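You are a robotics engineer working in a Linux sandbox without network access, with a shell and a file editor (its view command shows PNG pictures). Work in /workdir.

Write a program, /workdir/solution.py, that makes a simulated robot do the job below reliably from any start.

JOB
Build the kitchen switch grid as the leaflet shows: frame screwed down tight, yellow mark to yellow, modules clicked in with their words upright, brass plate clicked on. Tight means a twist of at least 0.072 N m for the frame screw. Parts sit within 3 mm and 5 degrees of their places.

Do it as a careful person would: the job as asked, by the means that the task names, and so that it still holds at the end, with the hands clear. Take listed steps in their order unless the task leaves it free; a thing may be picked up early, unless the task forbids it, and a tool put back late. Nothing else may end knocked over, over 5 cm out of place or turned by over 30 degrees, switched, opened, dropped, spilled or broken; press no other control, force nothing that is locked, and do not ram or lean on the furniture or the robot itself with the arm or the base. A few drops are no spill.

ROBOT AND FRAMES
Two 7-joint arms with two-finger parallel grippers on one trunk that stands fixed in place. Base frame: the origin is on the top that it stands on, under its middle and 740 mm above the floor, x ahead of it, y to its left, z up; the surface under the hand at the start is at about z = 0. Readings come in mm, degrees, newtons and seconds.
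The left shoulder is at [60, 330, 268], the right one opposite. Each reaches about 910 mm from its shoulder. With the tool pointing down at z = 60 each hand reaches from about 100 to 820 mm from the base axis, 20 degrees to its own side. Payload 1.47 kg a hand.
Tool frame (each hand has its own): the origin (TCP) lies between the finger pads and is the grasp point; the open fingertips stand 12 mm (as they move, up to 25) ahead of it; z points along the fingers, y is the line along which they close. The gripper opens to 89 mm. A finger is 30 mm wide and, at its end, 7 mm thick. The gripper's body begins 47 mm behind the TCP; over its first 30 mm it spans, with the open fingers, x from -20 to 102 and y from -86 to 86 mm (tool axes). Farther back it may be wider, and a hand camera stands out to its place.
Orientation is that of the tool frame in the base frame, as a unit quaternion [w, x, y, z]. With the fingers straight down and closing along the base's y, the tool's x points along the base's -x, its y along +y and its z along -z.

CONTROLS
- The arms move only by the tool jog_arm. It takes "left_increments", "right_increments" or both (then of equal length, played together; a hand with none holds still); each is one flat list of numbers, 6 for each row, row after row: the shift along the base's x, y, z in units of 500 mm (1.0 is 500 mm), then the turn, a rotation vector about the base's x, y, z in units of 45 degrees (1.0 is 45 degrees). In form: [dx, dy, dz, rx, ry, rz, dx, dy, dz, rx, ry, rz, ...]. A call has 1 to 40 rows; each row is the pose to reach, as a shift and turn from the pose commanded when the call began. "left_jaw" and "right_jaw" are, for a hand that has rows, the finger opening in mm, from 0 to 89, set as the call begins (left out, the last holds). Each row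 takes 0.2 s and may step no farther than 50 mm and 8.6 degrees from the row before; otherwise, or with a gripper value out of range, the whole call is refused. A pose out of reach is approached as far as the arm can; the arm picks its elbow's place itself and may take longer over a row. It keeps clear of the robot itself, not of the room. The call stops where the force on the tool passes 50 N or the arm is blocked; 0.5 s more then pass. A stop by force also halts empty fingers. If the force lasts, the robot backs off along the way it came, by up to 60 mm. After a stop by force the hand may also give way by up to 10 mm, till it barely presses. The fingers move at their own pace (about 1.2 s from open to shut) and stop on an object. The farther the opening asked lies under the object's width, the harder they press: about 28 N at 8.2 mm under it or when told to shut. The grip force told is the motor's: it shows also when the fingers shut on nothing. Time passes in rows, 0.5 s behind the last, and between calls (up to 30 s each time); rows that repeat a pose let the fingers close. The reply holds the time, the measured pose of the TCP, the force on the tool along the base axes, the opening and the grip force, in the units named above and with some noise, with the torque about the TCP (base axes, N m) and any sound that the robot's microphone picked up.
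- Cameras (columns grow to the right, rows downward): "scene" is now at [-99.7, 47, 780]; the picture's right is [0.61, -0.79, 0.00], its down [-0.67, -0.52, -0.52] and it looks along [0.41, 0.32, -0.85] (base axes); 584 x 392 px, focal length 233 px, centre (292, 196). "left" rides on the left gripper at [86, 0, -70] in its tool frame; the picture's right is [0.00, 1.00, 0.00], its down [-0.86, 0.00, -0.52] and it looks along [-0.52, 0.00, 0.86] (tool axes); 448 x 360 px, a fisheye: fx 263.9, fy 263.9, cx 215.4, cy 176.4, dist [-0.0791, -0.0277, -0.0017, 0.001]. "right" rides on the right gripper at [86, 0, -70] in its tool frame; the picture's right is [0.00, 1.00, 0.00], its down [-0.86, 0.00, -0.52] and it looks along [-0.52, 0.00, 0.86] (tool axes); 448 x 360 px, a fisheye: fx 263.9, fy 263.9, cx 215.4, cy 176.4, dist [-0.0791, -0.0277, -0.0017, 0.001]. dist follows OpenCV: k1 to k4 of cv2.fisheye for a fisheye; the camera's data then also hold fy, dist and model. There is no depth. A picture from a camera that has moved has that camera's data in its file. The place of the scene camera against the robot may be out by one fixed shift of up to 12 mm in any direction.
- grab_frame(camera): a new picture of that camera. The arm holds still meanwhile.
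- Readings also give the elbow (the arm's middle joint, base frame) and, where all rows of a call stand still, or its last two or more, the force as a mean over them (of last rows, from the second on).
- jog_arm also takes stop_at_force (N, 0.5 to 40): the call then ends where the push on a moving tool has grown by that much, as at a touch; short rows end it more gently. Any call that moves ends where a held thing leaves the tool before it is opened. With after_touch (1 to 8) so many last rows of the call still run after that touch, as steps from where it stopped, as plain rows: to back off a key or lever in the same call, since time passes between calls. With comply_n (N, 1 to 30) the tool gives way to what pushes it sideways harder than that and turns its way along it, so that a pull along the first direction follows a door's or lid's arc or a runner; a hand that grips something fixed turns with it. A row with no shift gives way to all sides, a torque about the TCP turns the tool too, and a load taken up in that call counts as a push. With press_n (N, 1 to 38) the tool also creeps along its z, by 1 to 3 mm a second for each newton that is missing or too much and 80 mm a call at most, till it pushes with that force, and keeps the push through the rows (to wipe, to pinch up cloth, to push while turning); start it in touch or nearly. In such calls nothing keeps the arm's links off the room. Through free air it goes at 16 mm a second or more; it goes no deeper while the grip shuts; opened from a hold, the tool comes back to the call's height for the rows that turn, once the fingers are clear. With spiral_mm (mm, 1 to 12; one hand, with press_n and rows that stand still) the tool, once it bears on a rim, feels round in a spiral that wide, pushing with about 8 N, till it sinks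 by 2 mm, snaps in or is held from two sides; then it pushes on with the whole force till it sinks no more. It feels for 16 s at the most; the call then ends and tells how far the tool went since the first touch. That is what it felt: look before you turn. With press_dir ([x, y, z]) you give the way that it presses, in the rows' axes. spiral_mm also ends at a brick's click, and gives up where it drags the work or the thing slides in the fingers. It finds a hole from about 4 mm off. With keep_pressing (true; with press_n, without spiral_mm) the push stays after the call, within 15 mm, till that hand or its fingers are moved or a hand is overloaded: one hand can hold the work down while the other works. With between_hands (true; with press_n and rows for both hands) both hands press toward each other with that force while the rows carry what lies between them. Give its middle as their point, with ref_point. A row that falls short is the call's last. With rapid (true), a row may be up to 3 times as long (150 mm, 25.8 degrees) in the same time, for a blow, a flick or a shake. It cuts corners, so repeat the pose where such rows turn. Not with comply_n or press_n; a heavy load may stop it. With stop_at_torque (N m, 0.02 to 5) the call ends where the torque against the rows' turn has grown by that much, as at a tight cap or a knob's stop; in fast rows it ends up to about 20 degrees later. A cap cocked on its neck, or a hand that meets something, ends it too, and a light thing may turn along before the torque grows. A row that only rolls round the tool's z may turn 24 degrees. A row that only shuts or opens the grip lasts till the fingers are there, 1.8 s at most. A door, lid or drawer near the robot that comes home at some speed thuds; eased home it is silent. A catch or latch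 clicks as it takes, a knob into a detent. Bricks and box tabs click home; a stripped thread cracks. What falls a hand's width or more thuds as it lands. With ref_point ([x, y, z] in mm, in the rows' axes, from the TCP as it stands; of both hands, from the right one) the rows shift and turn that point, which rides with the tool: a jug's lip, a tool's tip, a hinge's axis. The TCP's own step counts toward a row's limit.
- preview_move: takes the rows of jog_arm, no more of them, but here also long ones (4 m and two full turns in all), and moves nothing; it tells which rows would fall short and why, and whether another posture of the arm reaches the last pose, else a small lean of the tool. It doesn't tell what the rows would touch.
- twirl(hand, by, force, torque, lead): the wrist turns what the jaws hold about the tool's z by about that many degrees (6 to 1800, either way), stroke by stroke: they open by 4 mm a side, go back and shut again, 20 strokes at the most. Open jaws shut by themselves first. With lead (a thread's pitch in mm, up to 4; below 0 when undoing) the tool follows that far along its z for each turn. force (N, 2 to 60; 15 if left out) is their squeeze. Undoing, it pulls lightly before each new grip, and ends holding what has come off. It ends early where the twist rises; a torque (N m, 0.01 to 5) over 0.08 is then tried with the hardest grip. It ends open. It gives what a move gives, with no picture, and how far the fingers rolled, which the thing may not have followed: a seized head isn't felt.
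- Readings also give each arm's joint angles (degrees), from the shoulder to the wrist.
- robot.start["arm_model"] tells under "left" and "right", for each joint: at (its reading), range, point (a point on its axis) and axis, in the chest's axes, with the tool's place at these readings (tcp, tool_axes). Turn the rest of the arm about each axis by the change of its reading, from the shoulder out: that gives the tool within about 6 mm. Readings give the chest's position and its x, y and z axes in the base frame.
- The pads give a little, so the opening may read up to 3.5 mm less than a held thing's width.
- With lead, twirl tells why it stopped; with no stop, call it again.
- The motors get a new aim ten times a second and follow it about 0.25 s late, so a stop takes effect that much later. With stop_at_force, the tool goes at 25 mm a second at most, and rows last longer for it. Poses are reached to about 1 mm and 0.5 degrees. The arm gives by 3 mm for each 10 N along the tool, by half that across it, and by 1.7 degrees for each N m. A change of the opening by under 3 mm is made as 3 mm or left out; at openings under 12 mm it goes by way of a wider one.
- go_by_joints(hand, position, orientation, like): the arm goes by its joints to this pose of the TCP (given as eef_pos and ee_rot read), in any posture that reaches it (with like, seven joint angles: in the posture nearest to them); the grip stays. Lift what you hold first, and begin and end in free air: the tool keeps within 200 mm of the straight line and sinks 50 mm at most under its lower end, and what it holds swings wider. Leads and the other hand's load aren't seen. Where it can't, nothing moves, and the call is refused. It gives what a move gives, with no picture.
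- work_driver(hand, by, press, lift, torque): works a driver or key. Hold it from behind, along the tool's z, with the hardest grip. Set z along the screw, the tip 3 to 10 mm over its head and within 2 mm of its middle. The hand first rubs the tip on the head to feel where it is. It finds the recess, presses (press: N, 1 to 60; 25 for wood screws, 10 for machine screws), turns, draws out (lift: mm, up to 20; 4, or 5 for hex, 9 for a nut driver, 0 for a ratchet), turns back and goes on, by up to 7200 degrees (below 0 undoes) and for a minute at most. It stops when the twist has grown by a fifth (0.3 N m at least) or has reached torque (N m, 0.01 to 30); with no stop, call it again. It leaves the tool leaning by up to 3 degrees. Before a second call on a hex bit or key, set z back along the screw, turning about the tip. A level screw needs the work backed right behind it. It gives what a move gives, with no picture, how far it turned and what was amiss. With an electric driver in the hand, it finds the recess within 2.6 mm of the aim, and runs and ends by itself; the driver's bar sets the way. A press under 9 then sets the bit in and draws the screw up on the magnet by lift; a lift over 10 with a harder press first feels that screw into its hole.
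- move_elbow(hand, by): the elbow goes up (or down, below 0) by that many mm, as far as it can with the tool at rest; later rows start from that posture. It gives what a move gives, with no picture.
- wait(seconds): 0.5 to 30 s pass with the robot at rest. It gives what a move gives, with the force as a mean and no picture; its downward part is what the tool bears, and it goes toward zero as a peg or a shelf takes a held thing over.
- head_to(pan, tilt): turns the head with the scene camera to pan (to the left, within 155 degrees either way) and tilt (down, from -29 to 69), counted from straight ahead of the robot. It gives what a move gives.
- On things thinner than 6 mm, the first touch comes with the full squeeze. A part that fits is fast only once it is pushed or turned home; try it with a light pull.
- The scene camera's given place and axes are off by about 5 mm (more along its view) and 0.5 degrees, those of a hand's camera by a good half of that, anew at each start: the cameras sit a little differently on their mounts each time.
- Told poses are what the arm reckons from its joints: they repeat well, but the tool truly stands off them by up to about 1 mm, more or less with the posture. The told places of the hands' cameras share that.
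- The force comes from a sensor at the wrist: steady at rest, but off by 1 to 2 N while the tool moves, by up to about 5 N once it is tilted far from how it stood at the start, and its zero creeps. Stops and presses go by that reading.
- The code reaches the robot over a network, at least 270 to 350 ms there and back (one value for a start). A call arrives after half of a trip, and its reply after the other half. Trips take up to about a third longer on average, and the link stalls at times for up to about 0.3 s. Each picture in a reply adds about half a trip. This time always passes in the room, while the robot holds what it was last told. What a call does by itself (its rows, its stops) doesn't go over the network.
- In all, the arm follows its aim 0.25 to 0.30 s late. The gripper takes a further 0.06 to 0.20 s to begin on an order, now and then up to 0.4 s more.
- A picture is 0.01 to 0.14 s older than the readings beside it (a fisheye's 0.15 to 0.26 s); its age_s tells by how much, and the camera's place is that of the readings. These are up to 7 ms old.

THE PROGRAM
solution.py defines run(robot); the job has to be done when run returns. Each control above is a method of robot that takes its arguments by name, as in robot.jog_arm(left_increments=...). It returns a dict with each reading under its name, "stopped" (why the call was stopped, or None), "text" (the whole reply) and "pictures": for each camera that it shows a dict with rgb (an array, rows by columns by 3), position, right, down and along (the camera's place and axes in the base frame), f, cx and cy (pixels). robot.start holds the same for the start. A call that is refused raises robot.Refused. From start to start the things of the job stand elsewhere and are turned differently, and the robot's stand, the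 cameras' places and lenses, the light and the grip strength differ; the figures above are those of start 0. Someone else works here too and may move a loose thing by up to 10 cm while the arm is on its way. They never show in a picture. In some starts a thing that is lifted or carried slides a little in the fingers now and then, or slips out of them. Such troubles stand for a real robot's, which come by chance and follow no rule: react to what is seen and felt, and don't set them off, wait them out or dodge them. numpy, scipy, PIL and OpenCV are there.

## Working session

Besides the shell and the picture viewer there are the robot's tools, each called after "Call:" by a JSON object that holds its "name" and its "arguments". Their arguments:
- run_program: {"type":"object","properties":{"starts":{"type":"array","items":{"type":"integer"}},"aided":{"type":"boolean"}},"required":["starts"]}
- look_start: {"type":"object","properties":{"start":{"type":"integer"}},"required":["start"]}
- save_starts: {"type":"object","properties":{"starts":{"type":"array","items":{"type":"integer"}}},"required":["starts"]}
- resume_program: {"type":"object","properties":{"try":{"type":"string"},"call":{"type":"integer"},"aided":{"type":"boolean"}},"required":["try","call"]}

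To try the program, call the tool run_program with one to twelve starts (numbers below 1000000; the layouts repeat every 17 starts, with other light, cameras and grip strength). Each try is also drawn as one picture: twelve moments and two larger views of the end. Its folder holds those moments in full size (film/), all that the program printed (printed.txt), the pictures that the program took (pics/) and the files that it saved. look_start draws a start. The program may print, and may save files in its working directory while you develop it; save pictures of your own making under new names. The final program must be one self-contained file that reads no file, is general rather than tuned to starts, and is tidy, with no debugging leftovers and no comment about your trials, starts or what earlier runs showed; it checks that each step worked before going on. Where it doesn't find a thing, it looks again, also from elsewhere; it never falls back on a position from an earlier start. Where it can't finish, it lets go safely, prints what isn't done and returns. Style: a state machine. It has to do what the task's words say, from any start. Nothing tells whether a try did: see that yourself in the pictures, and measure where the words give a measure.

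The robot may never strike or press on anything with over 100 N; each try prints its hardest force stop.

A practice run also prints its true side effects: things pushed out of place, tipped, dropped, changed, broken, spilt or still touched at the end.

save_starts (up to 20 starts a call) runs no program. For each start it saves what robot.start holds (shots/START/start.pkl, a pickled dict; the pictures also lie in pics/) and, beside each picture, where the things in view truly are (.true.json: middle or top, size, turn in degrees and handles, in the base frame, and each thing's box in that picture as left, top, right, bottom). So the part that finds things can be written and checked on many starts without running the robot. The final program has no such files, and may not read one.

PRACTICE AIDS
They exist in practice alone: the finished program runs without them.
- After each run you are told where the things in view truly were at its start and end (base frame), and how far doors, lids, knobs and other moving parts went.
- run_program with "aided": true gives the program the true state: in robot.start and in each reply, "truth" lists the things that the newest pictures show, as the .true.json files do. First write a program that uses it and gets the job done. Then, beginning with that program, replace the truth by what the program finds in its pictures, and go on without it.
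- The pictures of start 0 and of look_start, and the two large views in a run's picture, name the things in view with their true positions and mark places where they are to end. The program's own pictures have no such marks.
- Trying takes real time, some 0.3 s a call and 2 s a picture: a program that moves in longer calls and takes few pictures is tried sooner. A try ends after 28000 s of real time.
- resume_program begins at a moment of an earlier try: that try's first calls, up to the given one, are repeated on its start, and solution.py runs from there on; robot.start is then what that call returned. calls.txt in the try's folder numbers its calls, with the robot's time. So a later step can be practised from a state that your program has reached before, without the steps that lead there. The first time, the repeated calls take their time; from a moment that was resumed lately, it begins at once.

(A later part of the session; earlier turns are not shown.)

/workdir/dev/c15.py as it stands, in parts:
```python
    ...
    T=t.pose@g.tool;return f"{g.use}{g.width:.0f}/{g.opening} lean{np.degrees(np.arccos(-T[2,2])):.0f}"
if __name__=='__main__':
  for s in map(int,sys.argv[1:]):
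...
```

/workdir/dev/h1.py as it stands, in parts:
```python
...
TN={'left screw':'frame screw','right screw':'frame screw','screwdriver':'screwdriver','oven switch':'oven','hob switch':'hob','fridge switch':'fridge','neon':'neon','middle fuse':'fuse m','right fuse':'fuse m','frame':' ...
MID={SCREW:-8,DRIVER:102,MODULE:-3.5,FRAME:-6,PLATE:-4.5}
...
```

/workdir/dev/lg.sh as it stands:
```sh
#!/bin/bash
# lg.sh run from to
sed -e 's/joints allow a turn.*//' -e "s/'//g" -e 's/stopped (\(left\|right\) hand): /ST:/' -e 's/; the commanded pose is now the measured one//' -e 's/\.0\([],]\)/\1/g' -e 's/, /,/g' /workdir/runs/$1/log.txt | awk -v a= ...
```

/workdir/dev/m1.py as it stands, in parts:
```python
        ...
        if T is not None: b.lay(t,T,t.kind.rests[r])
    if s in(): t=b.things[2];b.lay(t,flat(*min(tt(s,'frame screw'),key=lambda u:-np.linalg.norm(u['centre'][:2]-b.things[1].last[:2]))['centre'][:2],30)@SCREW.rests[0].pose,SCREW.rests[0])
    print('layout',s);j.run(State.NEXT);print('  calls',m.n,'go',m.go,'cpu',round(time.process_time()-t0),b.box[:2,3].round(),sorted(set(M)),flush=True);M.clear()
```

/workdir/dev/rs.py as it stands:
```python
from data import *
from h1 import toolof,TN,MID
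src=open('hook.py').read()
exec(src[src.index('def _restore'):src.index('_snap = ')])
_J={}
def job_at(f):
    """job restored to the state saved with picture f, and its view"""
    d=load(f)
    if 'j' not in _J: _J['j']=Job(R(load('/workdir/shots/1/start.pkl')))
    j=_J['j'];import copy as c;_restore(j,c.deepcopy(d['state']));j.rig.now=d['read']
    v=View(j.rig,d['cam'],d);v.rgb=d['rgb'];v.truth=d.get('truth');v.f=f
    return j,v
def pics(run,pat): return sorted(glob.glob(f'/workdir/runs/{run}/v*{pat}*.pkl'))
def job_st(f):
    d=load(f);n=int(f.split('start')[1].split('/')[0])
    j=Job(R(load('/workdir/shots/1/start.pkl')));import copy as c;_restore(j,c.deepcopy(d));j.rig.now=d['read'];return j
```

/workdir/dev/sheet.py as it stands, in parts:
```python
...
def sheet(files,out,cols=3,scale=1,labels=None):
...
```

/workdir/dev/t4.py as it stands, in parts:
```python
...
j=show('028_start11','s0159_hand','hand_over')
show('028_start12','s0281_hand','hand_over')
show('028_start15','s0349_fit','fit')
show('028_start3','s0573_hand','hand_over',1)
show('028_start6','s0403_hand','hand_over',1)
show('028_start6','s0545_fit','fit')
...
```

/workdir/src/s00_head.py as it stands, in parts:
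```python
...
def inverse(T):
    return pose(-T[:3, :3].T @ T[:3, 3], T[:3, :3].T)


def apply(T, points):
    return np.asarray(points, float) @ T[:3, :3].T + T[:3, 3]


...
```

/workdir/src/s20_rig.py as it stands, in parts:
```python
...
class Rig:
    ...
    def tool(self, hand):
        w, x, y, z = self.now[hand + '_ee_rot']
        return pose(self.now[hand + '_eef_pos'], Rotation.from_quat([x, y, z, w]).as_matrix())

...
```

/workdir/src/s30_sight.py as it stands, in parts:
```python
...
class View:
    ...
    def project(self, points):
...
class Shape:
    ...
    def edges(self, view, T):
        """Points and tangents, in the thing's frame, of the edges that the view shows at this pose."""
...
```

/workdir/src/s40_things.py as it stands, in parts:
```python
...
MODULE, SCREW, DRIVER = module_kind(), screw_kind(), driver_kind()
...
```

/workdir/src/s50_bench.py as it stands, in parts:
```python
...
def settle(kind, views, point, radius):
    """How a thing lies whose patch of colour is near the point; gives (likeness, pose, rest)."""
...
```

```bash
cd /workdir/dev; cat > h6.py <<'E'
from rs import *
def crop(v,P,half,sc,marks=(),cross=()):
    c=v.project(P);im=cv2.resize(v.rgb,None,fx=sc,fy=sc,interpolation=cv2.INTER_CUBIC)
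    for u in marks: cv2.circle(im,tuple(np.int32((u+.5)*sc*16-8)),12,(0,255,0),-1,cv2.LINE_AA,4)
    for u in cross: cv2.circle(im,tuple(np.int32((u+.5)*sc*16-8)),30,(255,0,0),-1,cv2.LINE_AA,4)
    im=cv2.getRectSubPix(im,(int(2*half*sc),)*2,tuple(map(float,(c+.5)*sc)));return Image.fromarray(im).rotate(180)
if __name__=='__main__':
  ims=[];lab=[]
  for f in pics(sys.argv[1],sys.argv[2]):
    j,v=job_at(f);t=j.thing
    if not t.hand or (len(sys.argv)>3 and (v.camera==t.hand)!=(sys.argv[3]=='own')): continue
    T=j.rig.tool(t.hand)@inverse(t.grip.tool);mid=apply(T,(0,0,MID[t.kind]))
    c=[q for q in v.truth if TN[t.name] in q['name']];q=min(c,key=lambda q:np.linalg.norm(q['centre']-mid)) if c else None
    e=j.rig.tool(t.hand)[:3,:3].T@(q['centre']-mid) if q else np.zeros(3)+99
    ims.append(crop(v,mid,36 if t.kind is SCREW else 60,3.4 if t.kind is SCREW else 2,v.project(apply(T,t.kind.shape.edges(v,T)[0]))))
    lab.append(f"{f.split('start')[1].split('/')[0]}:{f.split('/')[-1][1:5]} {e.round(1)} t{q and q['tilt']}/{np.degrees(np.arccos(min(1,T[2,2]))):.0f}")
  sheet(ims[:24],'a.png',6,1,lab[:24]);print(len(ims))
E
python3 h6.py '028_*' 'hand_over_*tscrew' other
```

```text
31
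```

View /workdir/dev/a.png

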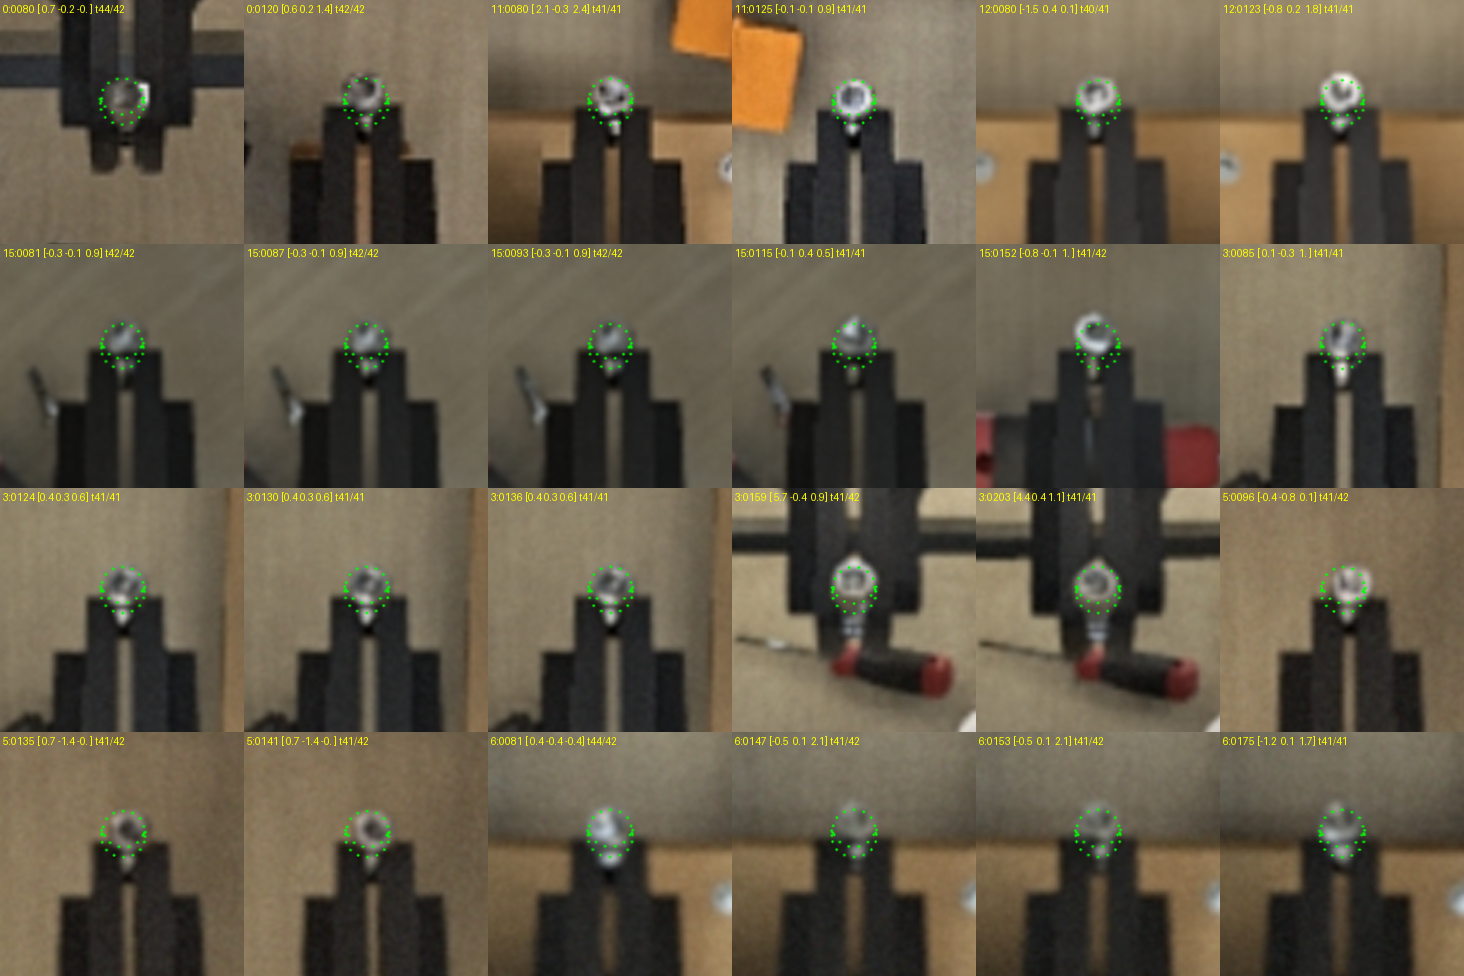

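```bash
cd /workdir/dev; cat > h7.py <<'E'
from h6 import *
ims=[];lab=[]
for run,ns in (('028_start3',(168,171,174,178,212,215,233,236)),('028_start6',(89,92,95,98,101,104)),('028_start12',(131,134,137,141,142))):
  for f in pics(run,'fit_*tscrew'):
    n=int(f.split('/')[-1][1:5])
    if not (run.endswith('t3') and 'right' in f and n not in(219,223,239,243) or run.endswith('t6') and 'left' in f or run.endswith('12') and 'right' in f): continue
    j,v=job_at(f);t=j.thing
    T=j.rig.tool(t.hand)@t.in_hand;N=j.rig.tool(t.hand)@inverse(t.grip.tool);mid=apply(N,(0,0,MID[t.kind]))
    c=[q for q in v.truth if TN[t.name] in q['name']];q=min(c,key=lambda q:np.linalg.norm(q['centre']-mid)) if c else None
    e=j.rig.tool(t.hand)[:3,:3].T@(q['centre']-mid) if q else np.zeros(3)+99
    ims.append(crop(v,mid,36,3.4,v.project(apply(T,t.kind.shape.edges(v,T)[0]))))
    lab.append(f"{run[9:]}:{n} {e.round(1)} t{q and q['tilt']}/{np.degrees(np.arccos(min(1,T[2,2]))):.0f}")
sheet(ims[:24],'a.png',6,1,lab[:24]);print(len(ims))
E
python3 h7.py; ./lg.sh 028_start3 137 262 190
```

```text
18
  137 t409 wait r {seconds: 0.5} [190.4,-21.9,252.1] F [-0.1,-0.4,0.4] Tz -0.01 w 4.1  
== shift_rightscrew call 137 cpu 28
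  140 t418 jog_a r {d: [0,-0.5,-54.9,-0,-0,0.1]} [156.7,74.6,38.7] F [-0.3,-0.1,0.1] Tz 0.01 w 4.1  
  141 t422 jog_a r {stop_at_force: 2.5,d: [0,0,-21,0,0,0]} [156.9,74.5,24.6] F [-0.1,-0.6,0.7] Tz 0.0 w 4.1 stopped in row 12 (right hand): the force on the tool changed by as much as was as
  142 t423 jog_a r {right_jaw: 16,d: [0,0,0,0,0,0]} [157,74.5,25.1] F [0,-1.4,2] Tz 0.0 w 15.7  
  143 t425 jog_a r {d: [0.1,0,75.5,0,0,0]} [157.2,74.1,100.3] F [0.2,0.2,-0.2] Tz 0.0 w 15.9  
  144 snap right
   settle 0.34 rest 0 [0,-1,-0] 1
== pick_rightscrew call 144 cpu 29
  146 t433 jog_a r {right_jaw: 16,d: [0,0,0,0,0,0]} [157.2,73.5,99.7] F [0,-0.1,0.2] Tz 0.0 w 15.9  
  147 preview every row is in reach
   grip right pass 4 16 lean 0 [172.2,73.7,3.8] True
  148 snap right
   settle 0.29 rest 0 [-5,-0.6,0] -2
  149 t435 jog_a r {d: [-5.6,0.1,-0.6,-0.2,-0.1,-3.2]} [151.4,73.7,98.3] F [-0.2,-0.1,0.1] Tz 0.0 w 15.9  
  150 t437 jog_a r {d: [0,-0,-40,0,0,0]} [151,73.5,58.2] F [0,0.2,0.5] Tz -0.01 w 15.9  
  151 t440 jog_a r {stop_at_force: 3,d: [0,-0,-27,0,0,0]} [150.9,74.1,31.2] F [0.3,0,0.2] Tz -0.01 w 15.9  
  152 t443 jog_a r {stop_at_force: 2,d: [0,-0,-11,0,0,0]} [150.9,73.5,25.2] F [0,-0.1,0.5] Tz -0.01 w 15.9 stopped in row 9 (right hand): the force on the tool changed by as much as was aske
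  153 t445 jog_a r {right_jaw: 0,d: [0,0,0,0,0,0]} [150.9,73.5,25.1] F [0.2,0.1,0.2] Tz 0.0 w 4.1  
  154 t447 jog_a r {d: [0.7,0.1,68.9,0.1,-0,0.4]} [151.3,74,94.5] F [0.1,-0.2,0.1] Tz 0.01 w 4.1  
== hand_over_rightscrew call 154 cpu 30
  155 t449 jog_a l {left_jaw: 22,d: [0,0,0,0,0,0]} [363.2,505.1,295.6] F [-0.1,0.4,-0.2] Tz -0.01 w 21.6  
  158 snap right
  159 snap left
   held vs nominal [0.4,-0,-0.6,0,0.2,-0] change [-0.6,0,0.5,-0,-0.2,0] offs [[-0,0,0,-0],[-0.2,-0.1,0.2,0]] like [0.02,0.62]
  160 t460 jog_a l {d: [1.1,-6.4,-7.3,-0.1,-0,0.1]} [190.9,65.5,317.2] F [0,0.7,0.1] Tz -0.05 w 21.6  
  161 t464 jog_a l {stop_at_force: 4,d: [-0.1,-43.1,-48.7,0,-0,-0]} [190.6,22.2,268.3] F [0,0.6,0.2] Tz -0.05 w 21.6  
  162 t466 jog_a l {left_jaw: 0,d: [0,0,0,0,-0,-0]} [190.5,22.2,268.6] F [-1.2,0.5,0.1] Tz -0.07 w 8.9  
  163 t468 jog_a r {right_jaw: 16,d: [0,0,0,0,0,0]} [190.6,-21.6,251.4] F [0.2,-0.6,0.3] Tz 0.02 w 15.9  
  164 t470 jog_a r {d: [0.4,-49.4,56.2,-0,0.1,-0.2]} [191,-71.5,307.8] F [-0.1,-0.2,0.4] Tz 0.0 w 15.9  
== fit_rightscrew call 164 cpu 31
  167 t477 jog_a l {d: [0.6,-0.5,-29.2,-0.2,-0.1,0.2]} [340.9,-106.4,117.6] F [-0.1,0.4,-0.2] Tz 0.0 w 8.9  
  168 snap left
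  169 t480 jog_a r {right_jaw: 89,d: [0,0,0,0,0,0]} [364.1,-504.9,295.9] F [-0.4,-0.1,0.1] Tz 0.0 w 88.8  
  171 snap right
   held vs nominal [11,-0.1,-7.2,0,-12.8,0] change [6,0.1,7.8,0,12.8,-0] offs [[0.5,-0.4,0.9,0.09],[0.5,0.6,0.1,0.01]] like [0.46,0]
  172 preview every row is in reach
  173 t486 jog_a l {d: [-4.1,7.5,-14.5,-11.1,-6.4,0.1]} [336.6,-98.9,103.3] F [0,0.3,-0.1] Tz -0.01 w 8.9  
  174 snap left
  175 t488 jog_a r {right_jaw: 89,d: [0,0,0,0,0,0]} [228.8,-169.6,229] F [0.3,-0.5,-0.1] Tz 0.03 w 88.8  
  178 snap right
   held vs nominal [15.3,-0.1,-7.6,0,-38.2,0] change [-5.5,0,3.5,-0,25.4,-0] offs [[0.2,0.4,0.4,0.07],[0.3,0.4,0,0.12]] like [0.45,0]
!! TROUBLE Askew the right screw sits askew in the fingers
== recover_rightscrew call 178 cpu 31
  179 t496 wait r {seconds: 0.5} [468.6,-93.8,229.1] F [-0.2,0.5,0.2] Tz 0.03 w 88.8  
  180 t497 jog_a l {d: [-5.1,8.7,43.9,0,0,0]} [331.5,-90.4,146.6] F [0.1,0.1,0] Tz -0.02 w 8.9  
== shift_rightscrew call 180 cpu 31
  183 t504 jog_a l {d: [-19.6,-19.5,-45.4,-0.1,-0.1,0.1]} [176.4,80.2,42.1] F [0,0.7,-0.2] Tz -0.01 w 8.9  
  184 t507 jog_a l {stop_at_force: 2.5,d: [0,0,-21,-0,-0,-0]} [177,80.2,29.1] F [0.3,0.7,0.1] Tz -0.03 w 8.9 stopped in row 11 (left hand): the force on the tool changed by as much as was as
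  185 t509 jog_a l {left_jaw: 22,d: [0,0,0,0,0,0]} [177,80.4,29.3] F [0.2,1,0.6] Tz -0.02 w 21.6  
  186 t511 jog_a l {d: [32.9,33,59.1,-0.1,-0,0]} [209.8,113.9,88.2] F [-0.1,0.7,-0.4] Tz -0.02 w 21.6  
  187 snap left
   settle 0.25 rest 0 [-2.9,-1.5,-10.2] 57
== pick_rightscrew call 187 cpu 32
  190 t520 jog_a r {right_jaw: 16,d: [0,0,0,0,0,0]} [160.6,60.4,99.2] F [-0.1,0.1,0.2] Tz 0.0 w 15.7  
  191 preview every row is in reach
   grip right pass 4 16 lean 0 [169.2,73.1,3.8] True
  192 snap right
   settle 0.27 rest 0 [-3.1,-2.9,-0] 52
  193 t522 jog_a r {d: [-4.1,-2.4,-0.2,0,-0,-4.4]} [157.2,58.4,99] F [0,-0.1,0] Tz 0.0 w 15.7  
  194 t523 jog_a r {d: [0,0,-40,0,0,0]} [157.1,57.6,58.8] F [-0.1,-0.3,0.2] Tz -0.01 w 15.7  
  195 t527 jog_a r {stop_at_force: 3,d: [0,0,-27,0,0,0]} [156.5,57.9,32.1] F [-0.2,0.1,0.3] Tz 0.0 w 15.7  
  196 t530 jog_a r {stop_at_force: 2,d: [0,0,-11,0,0,0]} [156.5,57.7,25.2] F [0.2,-0.1,0.5] Tz 0.0 w 15.7 stopped in row 9 (right hand): the force on the tool changed by as much as was asked
  197 t532 jog_a r {right_jaw: 0,d: [0,0,0,0,0,0]} [156.5,57.8,25.3] F [0.1,0.1,0.5] Tz 0.0 w 4.1  
  198 t534 jog_a r {d: [0.1,0.3,68.9,-0.1,-0.1,-0.5]} [157,58,93.9] F [-0.1,0.2,0] Tz -0.01 w 4.1  
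== hand_over_rightscrew call 198 cpu 33
  199 t536 jog_a l {left_jaw: 22,d: [0,0,0,0,0,0]} [363.3,505.3,295.4] F [0,0.1,0] Tz -0.01 w 21.6  
  202 snap right
  203 snap left
   held vs nominal [0.8,0.1,-0.1,-0,-0.4,0.1] change [0.1,-0.1,0.6,0.1,0.4,-0] offs [[-0,0,-0,-0],[-0.2,-0.1,0.1,-0]] like [0.09,0.69]
  204 t547 jog_a l {d: [1.3,-5.5,-7,-0.4,0.3,0.1]} [190.4,66.1,317.5] F [-0.1,0.3,-0.1] Tz -0.04 w 21.6  
  205 t551 jog_a l {stop_at_force: 4,d: [-0.1,-43.3,-48.5,-0,0,0]} [190.8,23.1,268.9] F [-0.1,0.7,-0.1] Tz -0.03 w 21.6  
  206 t553 jog_a l {left_jaw: 0,d: [0,0,0,-0,0,0]} [190.8,23.2,269.1] F [-0.1,0.5,0] Tz -0.04 w 8.9  
  207 t555 jog_a r {right_jaw: 16,d: [0,0,0,0,0,0]} [190.6,-21.8,252.3] F [-0.1,-0.6,0.4] Tz 0.0 w 15.9  
  208 t557 jog_a r {d: [0,-49.6,56,0.1,-0.1,0]} [190.2,-71.8,307.4] F [-0.4,-0.4,0.3] Tz -0.04 w 15.9  
== fit_rightscrew call 208 cpu 34
  211 t565 jog_a l {d: [0.1,-0,-29.5,-0,-0.3,0]} [340.2,-105.5,117.1] F [0,0.3,-0.1] Tz -0.01 w 8.9  
  212 snap left
  213 t568 jog_a r {right_jaw: 89,d: [0,0,0,0,0,0]} [363.8,-505.3,295.4] F [-0.1,-0.4,0] Tz 0.0 w 88.8  
  215 snap right
   held vs nominal [2.3,0.1,-5.1,-0,-10.2,-0] change [-1.7,-0.1,5.4,-0,10.2,0] offs [[0,0,0.5,0.11],[0.4,0.6,0.3,0.04]] like [0.5,0.18]
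  216 preview every row is in reach
  217 t575 jog_a l {d: [-0.6,1.2,-10.9,-8.8,-5.1,0.1]} [340.6,-105.5,105.1] F [0.1,0.2,-0.2] Tz -0.01 w 8.9  
  218 t576 jog_a l {d: [-0.8,0.8,1.4,0.1,0.2,0.1]} [339,-104.1,106.6] F [0,0.4,-0.2] Tz -0.02 w 8.9  
  219 snap left
  220 t578 jog_a r {right_jaw: 89,d: [0,0,0,0,0,0]} [229,-170.3,228.8] F [0.2,-0.4,0.2] Tz 0.02 w 88.8  
  223 snap right
   held vs nominal [2,0.2,-5.2,-0.1,-9.6,-0] change [-0.1,-0.2,0.1,-0.1,-0.6,0] offs [[0.3,0.5,0.2,0.1],[0.5,0.4,0.1,0.05]] like [0.29,0.02]
  224 preview every row is in reach
  225 t587 jog_a l {d: [0.6,0.4,-0.4,0.6,0.2,-0]} [340.2,-103.8,106.6] F [-0.1,0.2,0] Tz -0.01 w 8.9  
  226 t589 jog_a l {stop_at_force: 3,d: [0,0,-31,0,-0,0]} [340.2,-104.1,100.9] F [-0.3,0.4,0.5] Tz -0.01 w 8.9 stopped in row 7 (left hand): the force on the tool changed by as much as was a
  227 t606 jog_a l {press_n: 3,spiral_mm: 3,press_dir: [0,0,-1],d: [0,0,0,0,0,0]} [338,-103.1,100.5] F [0.1,-1,2.5] Tz -0.02 w 8.9  the left tool went since the first touch: [-2.5,1.4,-0.5]
  228 t608 jog_a l {d: [-3.2,5.9,39.4,0,0,0]} [335,-96.1,138.1] F [-0.1,0.2,-0.6] Tz -0.01 w 8.9  
  229 t609 jog_a l {d: [-0.2,-1.1,1.8,-0.4,0.1,-1.1]} [335.2,-97.1,140.1] F [0,0.3,-0.4] Tz -0.02 w 8.9  
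!! TROUBLE Trouble the right screw does not go into its place
== recover_rightscrew call 229 cpu 34
  230 t610 wait r {seconds: 0.5} [468.4,-95.5,229.5] F [0,-0.1,-0.2] Tz -0.01 w 88.8  
== fit_rightscrew call 230 cpu 34
  232 t613 jog_a l {d: [-0.4,0.3,-27.9,-0.1,-0,0.1]} [339.9,-104.6,113] F [-0.1,0.4,-0.1] Tz -0.01 w 8.9  
  233 snap left
  234 t616 jog_a r {right_jaw: 89,d: [0,0,0,0,0,0]} [468.7,-94.5,229.3] F [-0.1,-0.2,-0.3] Tz -0.01 w 88.8  
  236 snap right
   held vs nominal [0,0.1,-3.5,-0.1,2.7,-0] change [3.1,0.2,-1.5,0,-12.3,-0] offs [[0.2,0.5,0.4,0.1],[0.5,0.5,0.1,0.04]] like [0.36,0.4]
  237 preview every row is in reach
  238 t619 jog_a l {d: [0.5,-0.5,-3.6,10.6,6.1,0.1]} [340.5,-104.7,109.5] F [-0.3,0.3,-0.3] Tz 0.0 w 8.9  
  239 snap left
  240 t621 jog_a r {right_jaw: 89,d: [0,0,0,0,0,0]} [468.6,-95.6,229.3] F [-0.3,-0.1,-0.1] Tz 0.0 w 88.8  
  243 snap right
   held vs nominal [0.4,-0,-4,-0.1,2.6,-0] change [0.4,0.1,0.5,0,0.1,0] offs [[0.1,-0.1,0.5,0.14],[0.4,0.7,0.1,0.05]] like [0.35,0.38]
  244 preview every row is in reach
  245 t630 jog_a l {d: [-0.4,-0.2,-0.3,-0.1,-0,0]} [340.4,-105.8,108.6] F [-0.2,0.5,-0.2] Tz 0.0 w 8.9  
  246 t634 jog_a l {stop_at_force: 3,d: [0,0,-31,-0,-0,0]} [340,-105.7,87.6] F [-0.4,0.3,0.3] Tz -0.01 w 8.9 stopped in row 17 (left hand): the force on the tool changed by as much as was as
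  247 t640 jog_a l {press_n: 3,spiral_mm: 3,press_dir: [0,0,-1],d: [0,0,0,0,0,0]} [338,-106,88] F [0.5,0.8,1] Tz -0.02 w 8.9 stopped in row 3 (left hand): it sank and bears again,or is held 
  248 t642 jog_a l {left_jaw: 20,d: [0,0,0,0,0,0]} [338.1,-106.2,88.3] F [0,0.1,0.6] Tz -0.01 w 19.7  
== secure_rightscrew call 248 cpu 35
  249 t644 jog_a l {d: [2.5,0,6.9,-2.1,-0.1,0]} [340.5,-106.2,95.1] F [-0.2,0.3,-0.3] Tz -0.02 w 19.7  
  250 t647 jog_a l {stop_at_force: 2,d: [0,0,-12,0,0,0]} [340.4,-106.5,87.5] F [-0.2,0.4,0.5] Tz -0.01 w 19.7 stopped in row 9 (left hand): the force on the tool changed by as much as was as
  251 t648 jog_a l {d: [0.1,0.5,3,0.1,-0.5,-0.1]} [340.6,-105.2,90.6] F [0,0.4,-0.4] Tz -0.02 w 19.7  
  252 t650 jog_a l {left_jaw: 0,d: [0,0,0,0,0,0]} [339.6,-106.3,90.7] F [-2.4,-0.9,-0.4] Tz -0.01 w 8.9  
  253 t710 twirl l {by: 950,force: 15,lead: 0.7} [340.2,-106,89.1] F [-0.2,0.4,-0.2] Tz -0.01 w 14.9  fingers rolled: 950.0 strokes: 7
  254 t713 jog_a l {d: [0.3,0,-0.3,-1,-0.3,50.8]} [340.5,-106.1,88.6] F [0,0.2,-0.2] Tz -0.01 w 14.9  
  255 t772 twirl l {by: 950,force: 15,lead: 0.07} [339.9,-106.7,87.6] F [-0.1,0.3,-0.2] Tz -0.01 w 14.9 it turns too hard,or the strokes slip,at about 0.13 N m fingers rolled: 767.0 strokes:
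  256 t774 jog_a l {d: [0.3,-0.1,40,0,0,0]} [340.1,-106.6,127.8] F [-0.1,0.3,-0.3] Tz -0.01 w 14.9  
== pick_screwdriver call 256 cpu 35
  259 t783 jog_a r {right_jaw: 55,d: [0,0,0,0,0,0]} [223.5,-473.2,95] F [-0.4,-0.3,0.7] Tz -0.04 w 54.8  
  260 preview every row is in reach
   grip right pass 32 55 lean 30 [161.3,-436.2,15] True
  261 snap right
   settle 0.57 rest 0 [-3.1,2.4,0] 148
  262 t786 jog_a r {d: [-3.2,1.3,-0.3,-0.1,0.1,-0.7]} [220.1,-471.5,94.4] F [-0.2,-0.2,0.4] Tz -0.02 w 54.8  
```

View /workdir/dev/a.png

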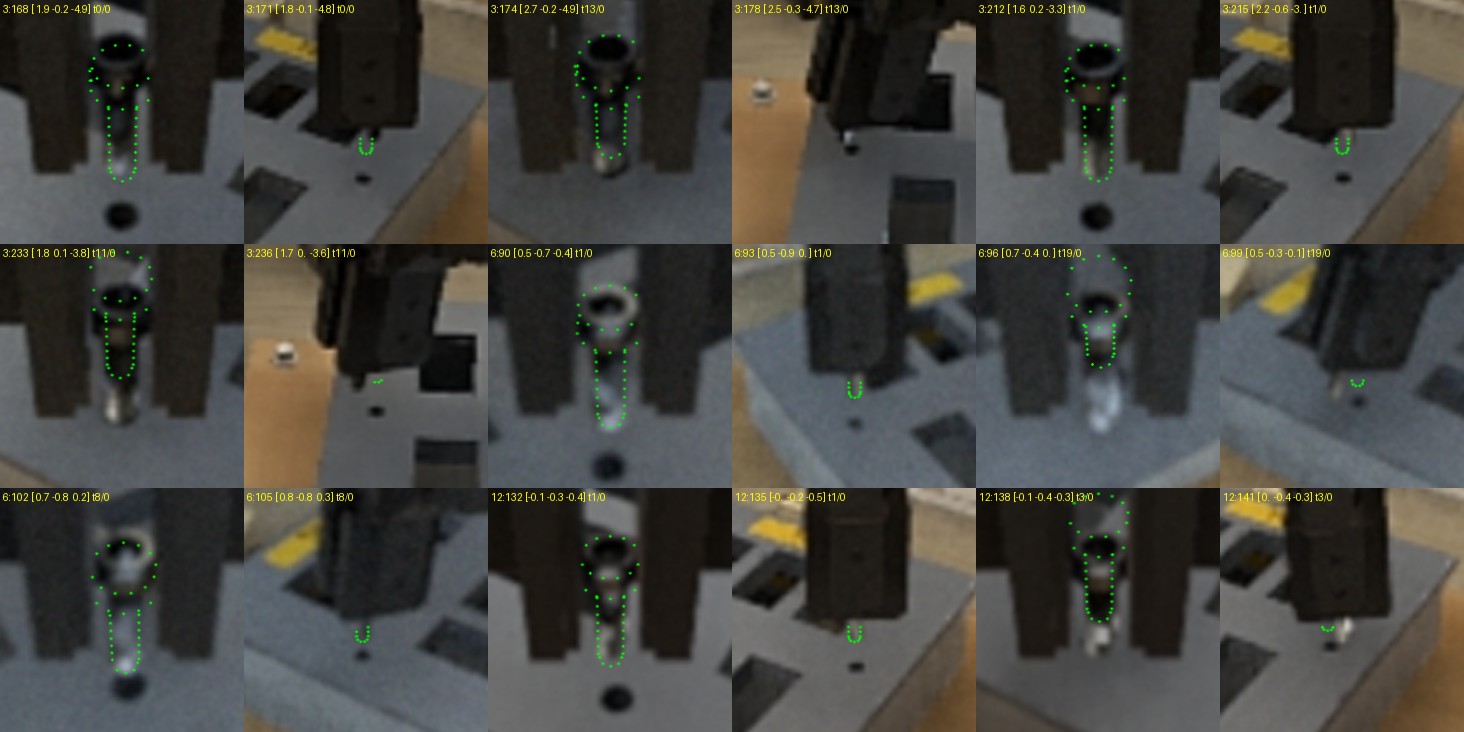

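```bash
cd /workdir/dev; cat > h3.py <<'E'
from h6 import *
ims=[];lab=[]
for f in pics(sys.argv[1],'pick_*tscrew'):
    j,v=job_at(f);t=j.thing
    c=[q for q in v.truth if q['name']=='frame screw' and q['tilt']>60]
    q=min(c,key=lambda q:np.linalg.norm(q['centre']-t.last))
    if np.linalg.norm(q['centre']-t.last)>20: continue
    like,T,rest=settle(SCREW,[v],t.last,9);Y0=T@inverse(rest.pose);e=(Y0[:3,:3].T@(apply(T,(0,0,-8))-q['centre']))[:2]
    ims.append(crop(v,q['centre'],27,3.4,v.project(apply(T,SCREW.shape.edges(v,T)[0]))[::2]));lab.append(f"{f.split('start')[1].split('/')[0]}:{f.split('/')[-1][2:5]} {like:.2f} {e.round(1)}")
sheet(ims[:40],'a.png',8,1,lab[:40]);print(len(ims))
E
python3 h3.py '02[78]_*'
```

```text
40
```

View /workdir/dev/a.png

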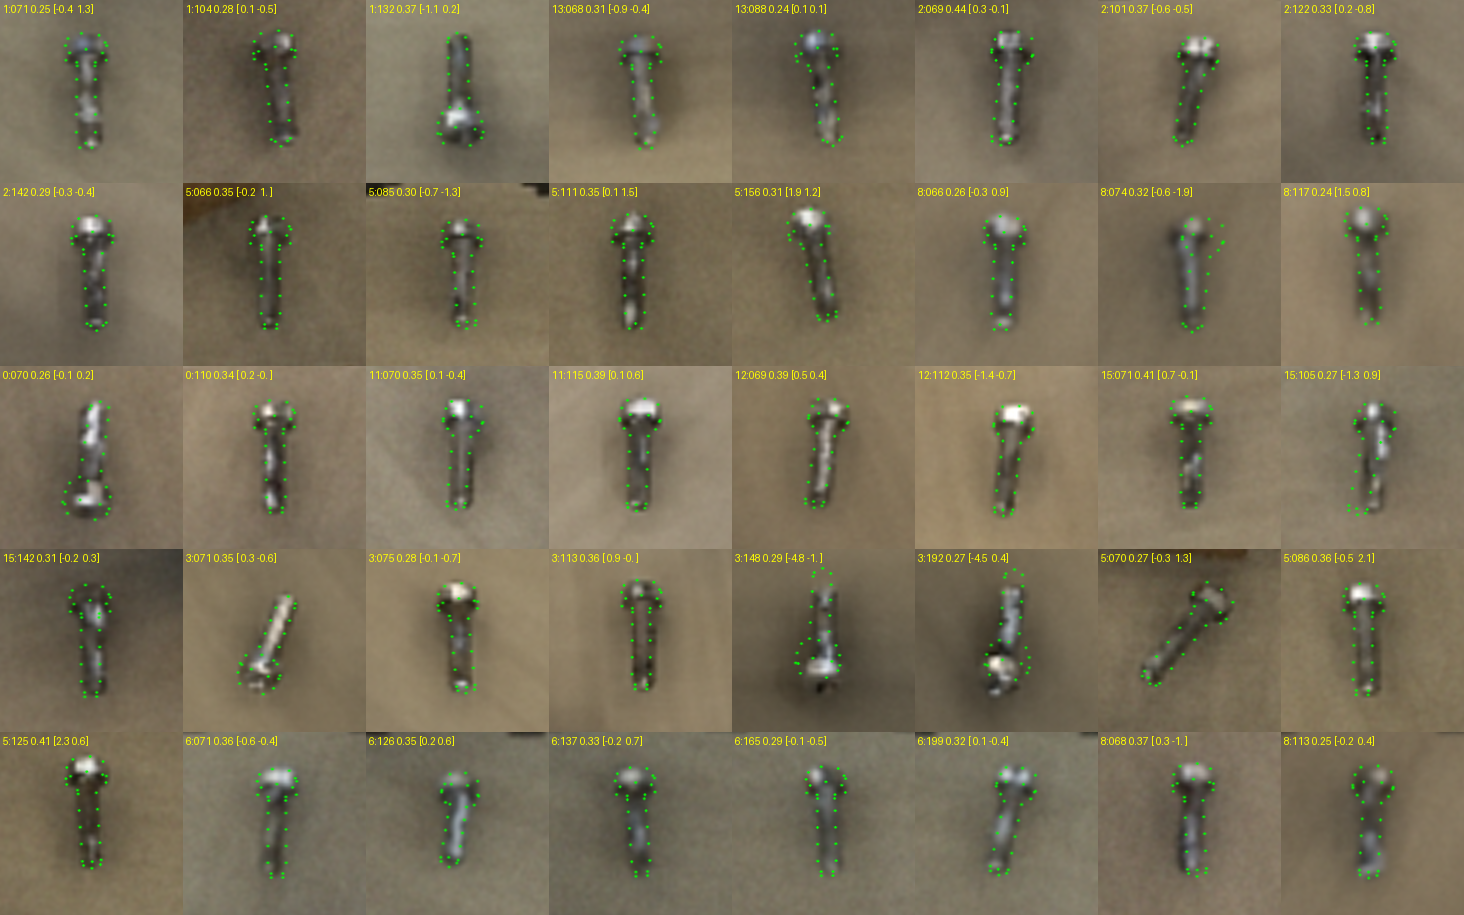

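```bash
cd /workdir/dev; grep -n "^==\|TROUBLE" ../runs/028_start6/log.txt | sed -n '38,62p' | cut -c1-100; ./lg.sh 028_start6 312 402 175
```

```text
363:== hand_over_screwdriver call 289 cpu 39
377:== put_back_screwdriver call 301 cpu 39
385:== pick_ovenswitch call 307 cpu 40
396:== hand_over_ovenswitch call 315 cpu 41
408:== fit_ovenswitch call 325 cpu 42
429:!! TROUBLE Trouble the oven switch does not click in
430:== recover_ovenswitch call 343 cpu 42
432:== fit_ovenswitch call 344 cpu 42
452:!! TROUBLE Trouble the oven switch does not click in
453:== recover_ovenswitch call 361 cpu 43
455:== fit_ovenswitch call 362 cpu 43
458:!! TROUBLE Trouble the right hand was stopped: stopped in row 1 (right hand): the held thing lef
459:== recover_ovenswitch call 364 cpu 43
462:== find_ovenswitch call 366 cpu 43
492:== pick_ovenswitch call 394 cpu 44
504:== hand_over_ovenswitch call 403 cpu 46
508:!! TROUBLE Trouble go_by_joints was refused: it found no way there; nothing moved
509:== recover_ovenswitch call 405 cpu 47
511:== hand_over_ovenswitch call 406 cpu 47
514:!! TROUBLE Trouble go_by_joints was refused: it found no way there; nothing moved
515:== recover_ovenswitch call 407 cpu 47
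517:== hand_over_ovenswitch call 408 cpu 47
520:!! TROUBLE Trouble go_by_joints was refused: it found no way there; nothing moved
521:== recover_ovenswitch call 409 cpu 48
523:== shift_ovenswitch call 410 cpu 48
  312 t939 jog_a l {d: [0,0.1,-39.8,0.1,-0.1,-0.7]} [223.1,-97.3,60.9] F [0.1,0.4,-0.2] Tz 0.01 w 52.4  
  313 t944 jog_a l {stop_at_force: 3,d: [-0,0,-35,0,0,0]} [223,-97.7,26] F [0.2,0.3,0.2] Tz 0.01 w 52.4  
  314 t946 jog_a l {left_jaw: 0,d: [0,0,0,0,0,0]} [223,-97.8,26.2] F [0.3,0.3,0.5] Tz 0.01 w 36.0  
  315 t948 jog_a l {d: [0,-0,70,0,0,0]} [223.2,-97,95.6] F [0,0.4,-0.2] Tz 0.01 w 36.0  
== hand_over_ovenswitch call 315 cpu 41
  316 t950 jog_a r {right_jaw: 46,d: [0,0,0,0,0,0]} [327.9,-375.4,103.5] F [-0.1,-0.3,0.7] Tz -0.02 w 46.0  
  319 snap left
  320 snap right
   held vs nominal [-1.2,0,1.7,0,-0.9,-0] change [-1.6,-0,1.2,0,0.9,0] offs [[-0,-0,0,0],[0.6,-0.3,-0.1,0]] like [0.41,0.29]
  321 t958 jog_a r {d: [0.6,5.6,-6.9,-0.8,0.1,-0.1]} [300.4,-165.3,210.8] F [0.1,-0.1,0.6] Tz 0.01 w 46.0  
  322 t963 jog_a r {stop_at_force: 4,d: [-0,42.5,-49.2,0,-0,-0]} [300.4,-122.7,161.8] F [0,-0.1,0.7] Tz -0.01 w 46.0  
  323 t965 jog_a r {right_jaw: 0,d: [0,0,0,0,-0,-0]} [300.4,-122.8,162.1] F [-1.3,0,0.8] Tz -0.1 w 32.0  
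  324 t966 jog_a l {left_jaw: 52,d: [0,0,0,0,0,0]} [300.1,-79.4,138.4] F [-0.2,0.4,-0.3] Tz 0.04 w 52.0  
  325 t968 jog_a l {d: [0,49.8,55.8,0.1,-0,0.2]} [300.2,-29.5,193.5] F [-0.2,0.4,-0.2] Tz 0.04 w 52.0  
== fit_ovenswitch call 325 cpu 42
  328 t976 jog_a r {d: [-0.5,0.1,-29.2,-0.1,-0.1,0.1]} [369.9,80.8,123] F [-0.1,-0.3,0.2] Tz 0.0 w 32.0  
  329 snap right
   word 1.37
  330 t980 jog_a l {left_jaw: 89,d: [0,0,0,0,0,0]} [363.1,506,295.9] F [0.1,0.3,0] Tz 0.01 w 88.8  
  332 snap left
   held vs nominal [-1.3,-0,1.3,-0,2.3,0] change [0.2,0,-1.3,0,2.3,-0] offs [[-0.1,0.1,0.9,-0.17],[-0.3,0.2,-0.2,-0.19]] like [0.22,0.28]
  333 preview every row is in reach
  334 t985 jog_a r {d: [-0.1,1.5,-3.8,-2.3,-0,-0.1]} [370.8,82.7,119.8] F [0,-0.6,0.3] Tz 0.0 w 32.0  
  335 t987 jog_a r {stop_at_force: 3,d: [0,0,-32,-0,0,0]} [370.6,83.5,114.6] F [0,1.6,0.9] Tz -0.04 w 32.0 stopped in row 7 (right hand): the force on the tool changed by as m
  336 t997 jog_a r {press_n: 8,spiral_mm: 3,press_dir: [0,0,-1],d: [0,0,0,0,0,0]} [372.1,81.7,103.3] F [-0.3,0.8,1.4] Tz -0.05 w 32.0 stopped in row 3 (right hand): it sank an
  337 t999 jog_a r {press_n: 5,comply_n: 2,d: [0,0,0,0,0,0]} [372.1,81.7,103.3] F [-1.5,-1.2,4.6] Tz -0.09 w 32.0  
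  338 t1001 jog_a r {press_n: 14,comply_n: 2,d: [0,0,0,0,0,0]} [371.8,81.3,102] F [-0.8,-1,13.5] Tz -0.01 w 32.0  
  339 t1004 jog_a r {press_n: 26,comply_n: 3,d: [0,0,0,0,0,0]} [371.3,80.7,95.4] F [0,-1,22.1] Tz 0.01 w 32.0  heard: snap
  340 t1006 jog_a r {press_n: 1,comply_n: 1,d: [0,0,0,0,0,0]} [371.3,80.7,95.4] F [-0.1,0,5.4] Tz -0.01 w 32.0  
  341 t1007 jog_a r {press_n: 1,comply_n: 1,d: [0,0,0,0,0,0]} [371.3,80.7,95.4] F [2.3,0.6,0.5] Tz 0.0 w 32.0  
  342 t1009 jog_a r {stop_at_force: 4,d: [0,0,8,0,0,0]} [371.2,80.7,95.4] F [0.9,0.2,1.1] Tz -0.02 w 32.0 stopped in row 3 (right hand): the force on the tool changed by as mu
  343 t1010 jog_a r {d: [0.1,-0.6,40,0,0,0]} [370.7,80.3,135.3] F [-0.2,-0.3,-0.1] Tz 0.0 w 32.0  heard: pop
!! TROUBLE Trouble the oven switch does not click in
== recover_ovenswitch call 343 cpu 42
  344 t1011 wait r {seconds: 0.5} [371.1,80.4,135.3] F [-0.4,-0.4,0] Tz 0.0 w 32.0  
== fit_ovenswitch call 344 cpu 42
  346 t1014 jog_a r {d: [0.4,0,-29,-0.3,-0,-0.2]} [372.1,82.2,125] F [-0.2,-0.3,0.3] Tz -0.01 w 32.0  
  347 snap right
   word 1.11
  348 t1016 jog_a l {left_jaw: 89,d: [0,0,0,0,0,0]} [499.5,81.9,229.7] F [0,0.5,-0.2] Tz 0.02 w 88.8  
  350 snap left
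   held vs nominal [-1.9,0,1.6,-0,3.2,0] change [0.1,0,-0.2,0,1,-0] offs [[-1.1,0.2,0.2,-0.1],[-0.2,0.1,-0.4,-0.18]] like [0.31,0.31]
  351 preview every row is in reach
  352 t1019 jog_a r {d: [-1.1,0.9,-5.6,-1,0,-0.1]} [370.2,83.5,118.8] F [-0.2,-0.4,0.3] Tz 0.0 w 32.0  
  353 t1021 jog_a r {stop_at_force: 3,d: [0,0,-32,0,-0,0]} [370.4,84.1,114.6] F [-0.1,1.9,0.8] Tz 0.01 w 32.0 stopped in row 6 (right hand): the force on the tool changed by a
  354 t1036 jog_a r {press_n: 8,spiral_mm: 3,press_dir: [0,0,-1],d: [0,0,0,0,0,0]} [370.5,82.7,102.5] F [0.6,1.6,-0.2] Tz 0.03 w 32.0 stopped in row 3 (right hand): it sank an
  355 t1037 jog_a r {press_n: 5,comply_n: 2,d: [0,0,0,0,0,0]} [370.5,82.8,102.5] F [-1.7,-2.4,6.4] Tz 0.03 w 32.0  
  356 t1040 jog_a r {press_n: 14,comply_n: 2,d: [0,0,0,0,0,0]} [370.6,82.4,100.8] F [-1.1,-0.9,13.9] Tz 0.02 w 32.0  
  357 t1042 jog_a r {press_n: 26,comply_n: 3,d: [0,0,0,0,0,0]} [371,82.6,94.4] F [-0.6,-0.3,24.3] Tz 0.08 w 32.0  heard: snap
  358 t1044 jog_a r {press_n: 1,comply_n: 1,d: [0,0,0,0,0,0]} [370.9,82.6,94.5] F [0.7,-0.5,5] Tz 0.2 w 32.0  
  359 t1046 jog_a r {press_n: 1,comply_n: 1,d: [0,0,0,0,0,0]} [370.9,82.7,94.5] F [0.6,2.1,0.7] Tz 0.21 w 32.0  
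  360 t1047 jog_a r {stop_at_force: 4,d: [0,0,8,0,0,0]} [370.9,82.6,94.5] F [0,0.4,1.1] Tz 0.01 w 32.0 stopped in row 2 (right hand): the force on the tool changed by as much 
  361 t1048 jog_a r {d: [-0.5,2,39.9,0,0,0]} [369.8,83.5,134.9] F [-0.6,-0.2,0.5] Tz -0.01 w 32.0  heard: pop
!! TROUBLE Trouble the oven switch does not click in
== recover_ovenswitch call 361 cpu 43
  362 t1050 wait r {seconds: 0.5} [369.9,83.6,134.7] F [-0.7,-0.2,0.4] Tz 0.0 w 32.0  
== fit_ovenswitch call 362 cpu 43
  364 t1052 jog_a r {d: [-0.3,0.1,-29.2,-0.1,-0.1,0.2]} [371.5,82.9,147.2] F [-0.2,-0.2,1] Tz 0.0 w 0.0 stopped in row 1 (right hand): the held thing left the tool 
!! TROUBLE Trouble the right hand was stopped: stopped in row 1 (right hand): the held thing left the tool
== recover_ovenswitch call 364 cpu 43
  365 t1053 wait r {seconds: 0.5} [371.4,82.9,147.1] F [-0.3,-0.3,0.7] Tz 0.0 w 0.0  
  366 t1055 jog_a r {right_jaw: 46,d: [0,0,0,0,0,0]} [371.4,82.9,147] F [-0.3,-0.4,0.7] Tz 0.0 w 46.0  
== find_ovenswitch call 366 cpu 43
  370 snap left
  372 snap left
  374 snap left
  376 snap left
  378 snap left
  380 snap left
  382 snap left
  384 snap right
  386 snap right
  388 snap right
  390 snap right
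  392 snap right
  394 snap left
   settle 0.46 rest 0 [0.6,0,0] 77
== pick_ovenswitch call 394 cpu 44
  397 t1116 jog_a l {left_jaw: 44,d: [0,0,0,0,0,0]} [322.6,205.4,81] F [0.3,0.7,0.6] Tz 0.02 w 43.6  
  398 preview every row is in reach
   grip left pass 36 44 lean 45 [340,283,12.6] True
  399 snap left
   settle 0.42 rest 0 [-0.5,-0.2,-0] 78
  400 t1119 jog_a l {d: [5.9,26.5,-28.3,0,-0.3,0.4]} [328.1,231.4,52.1] F [0.2,0.4,0.3] Tz 0.02 w 43.6  
  401 t1123 jog_a l {stop_at_force: 3,d: [5.3,24.2,-24.7,0,0,0]} [334.2,255.6,27.6] F [0.3,0.5,0.4] Tz 0.03 w 43.6  
  402 t1125 jog_a l {left_jaw: 0,d: [0,0,0,0,0,0]} [333.8,255.5,28] F [-0.2,0.5,2.1] Tz 0.04 w 36.0  
```

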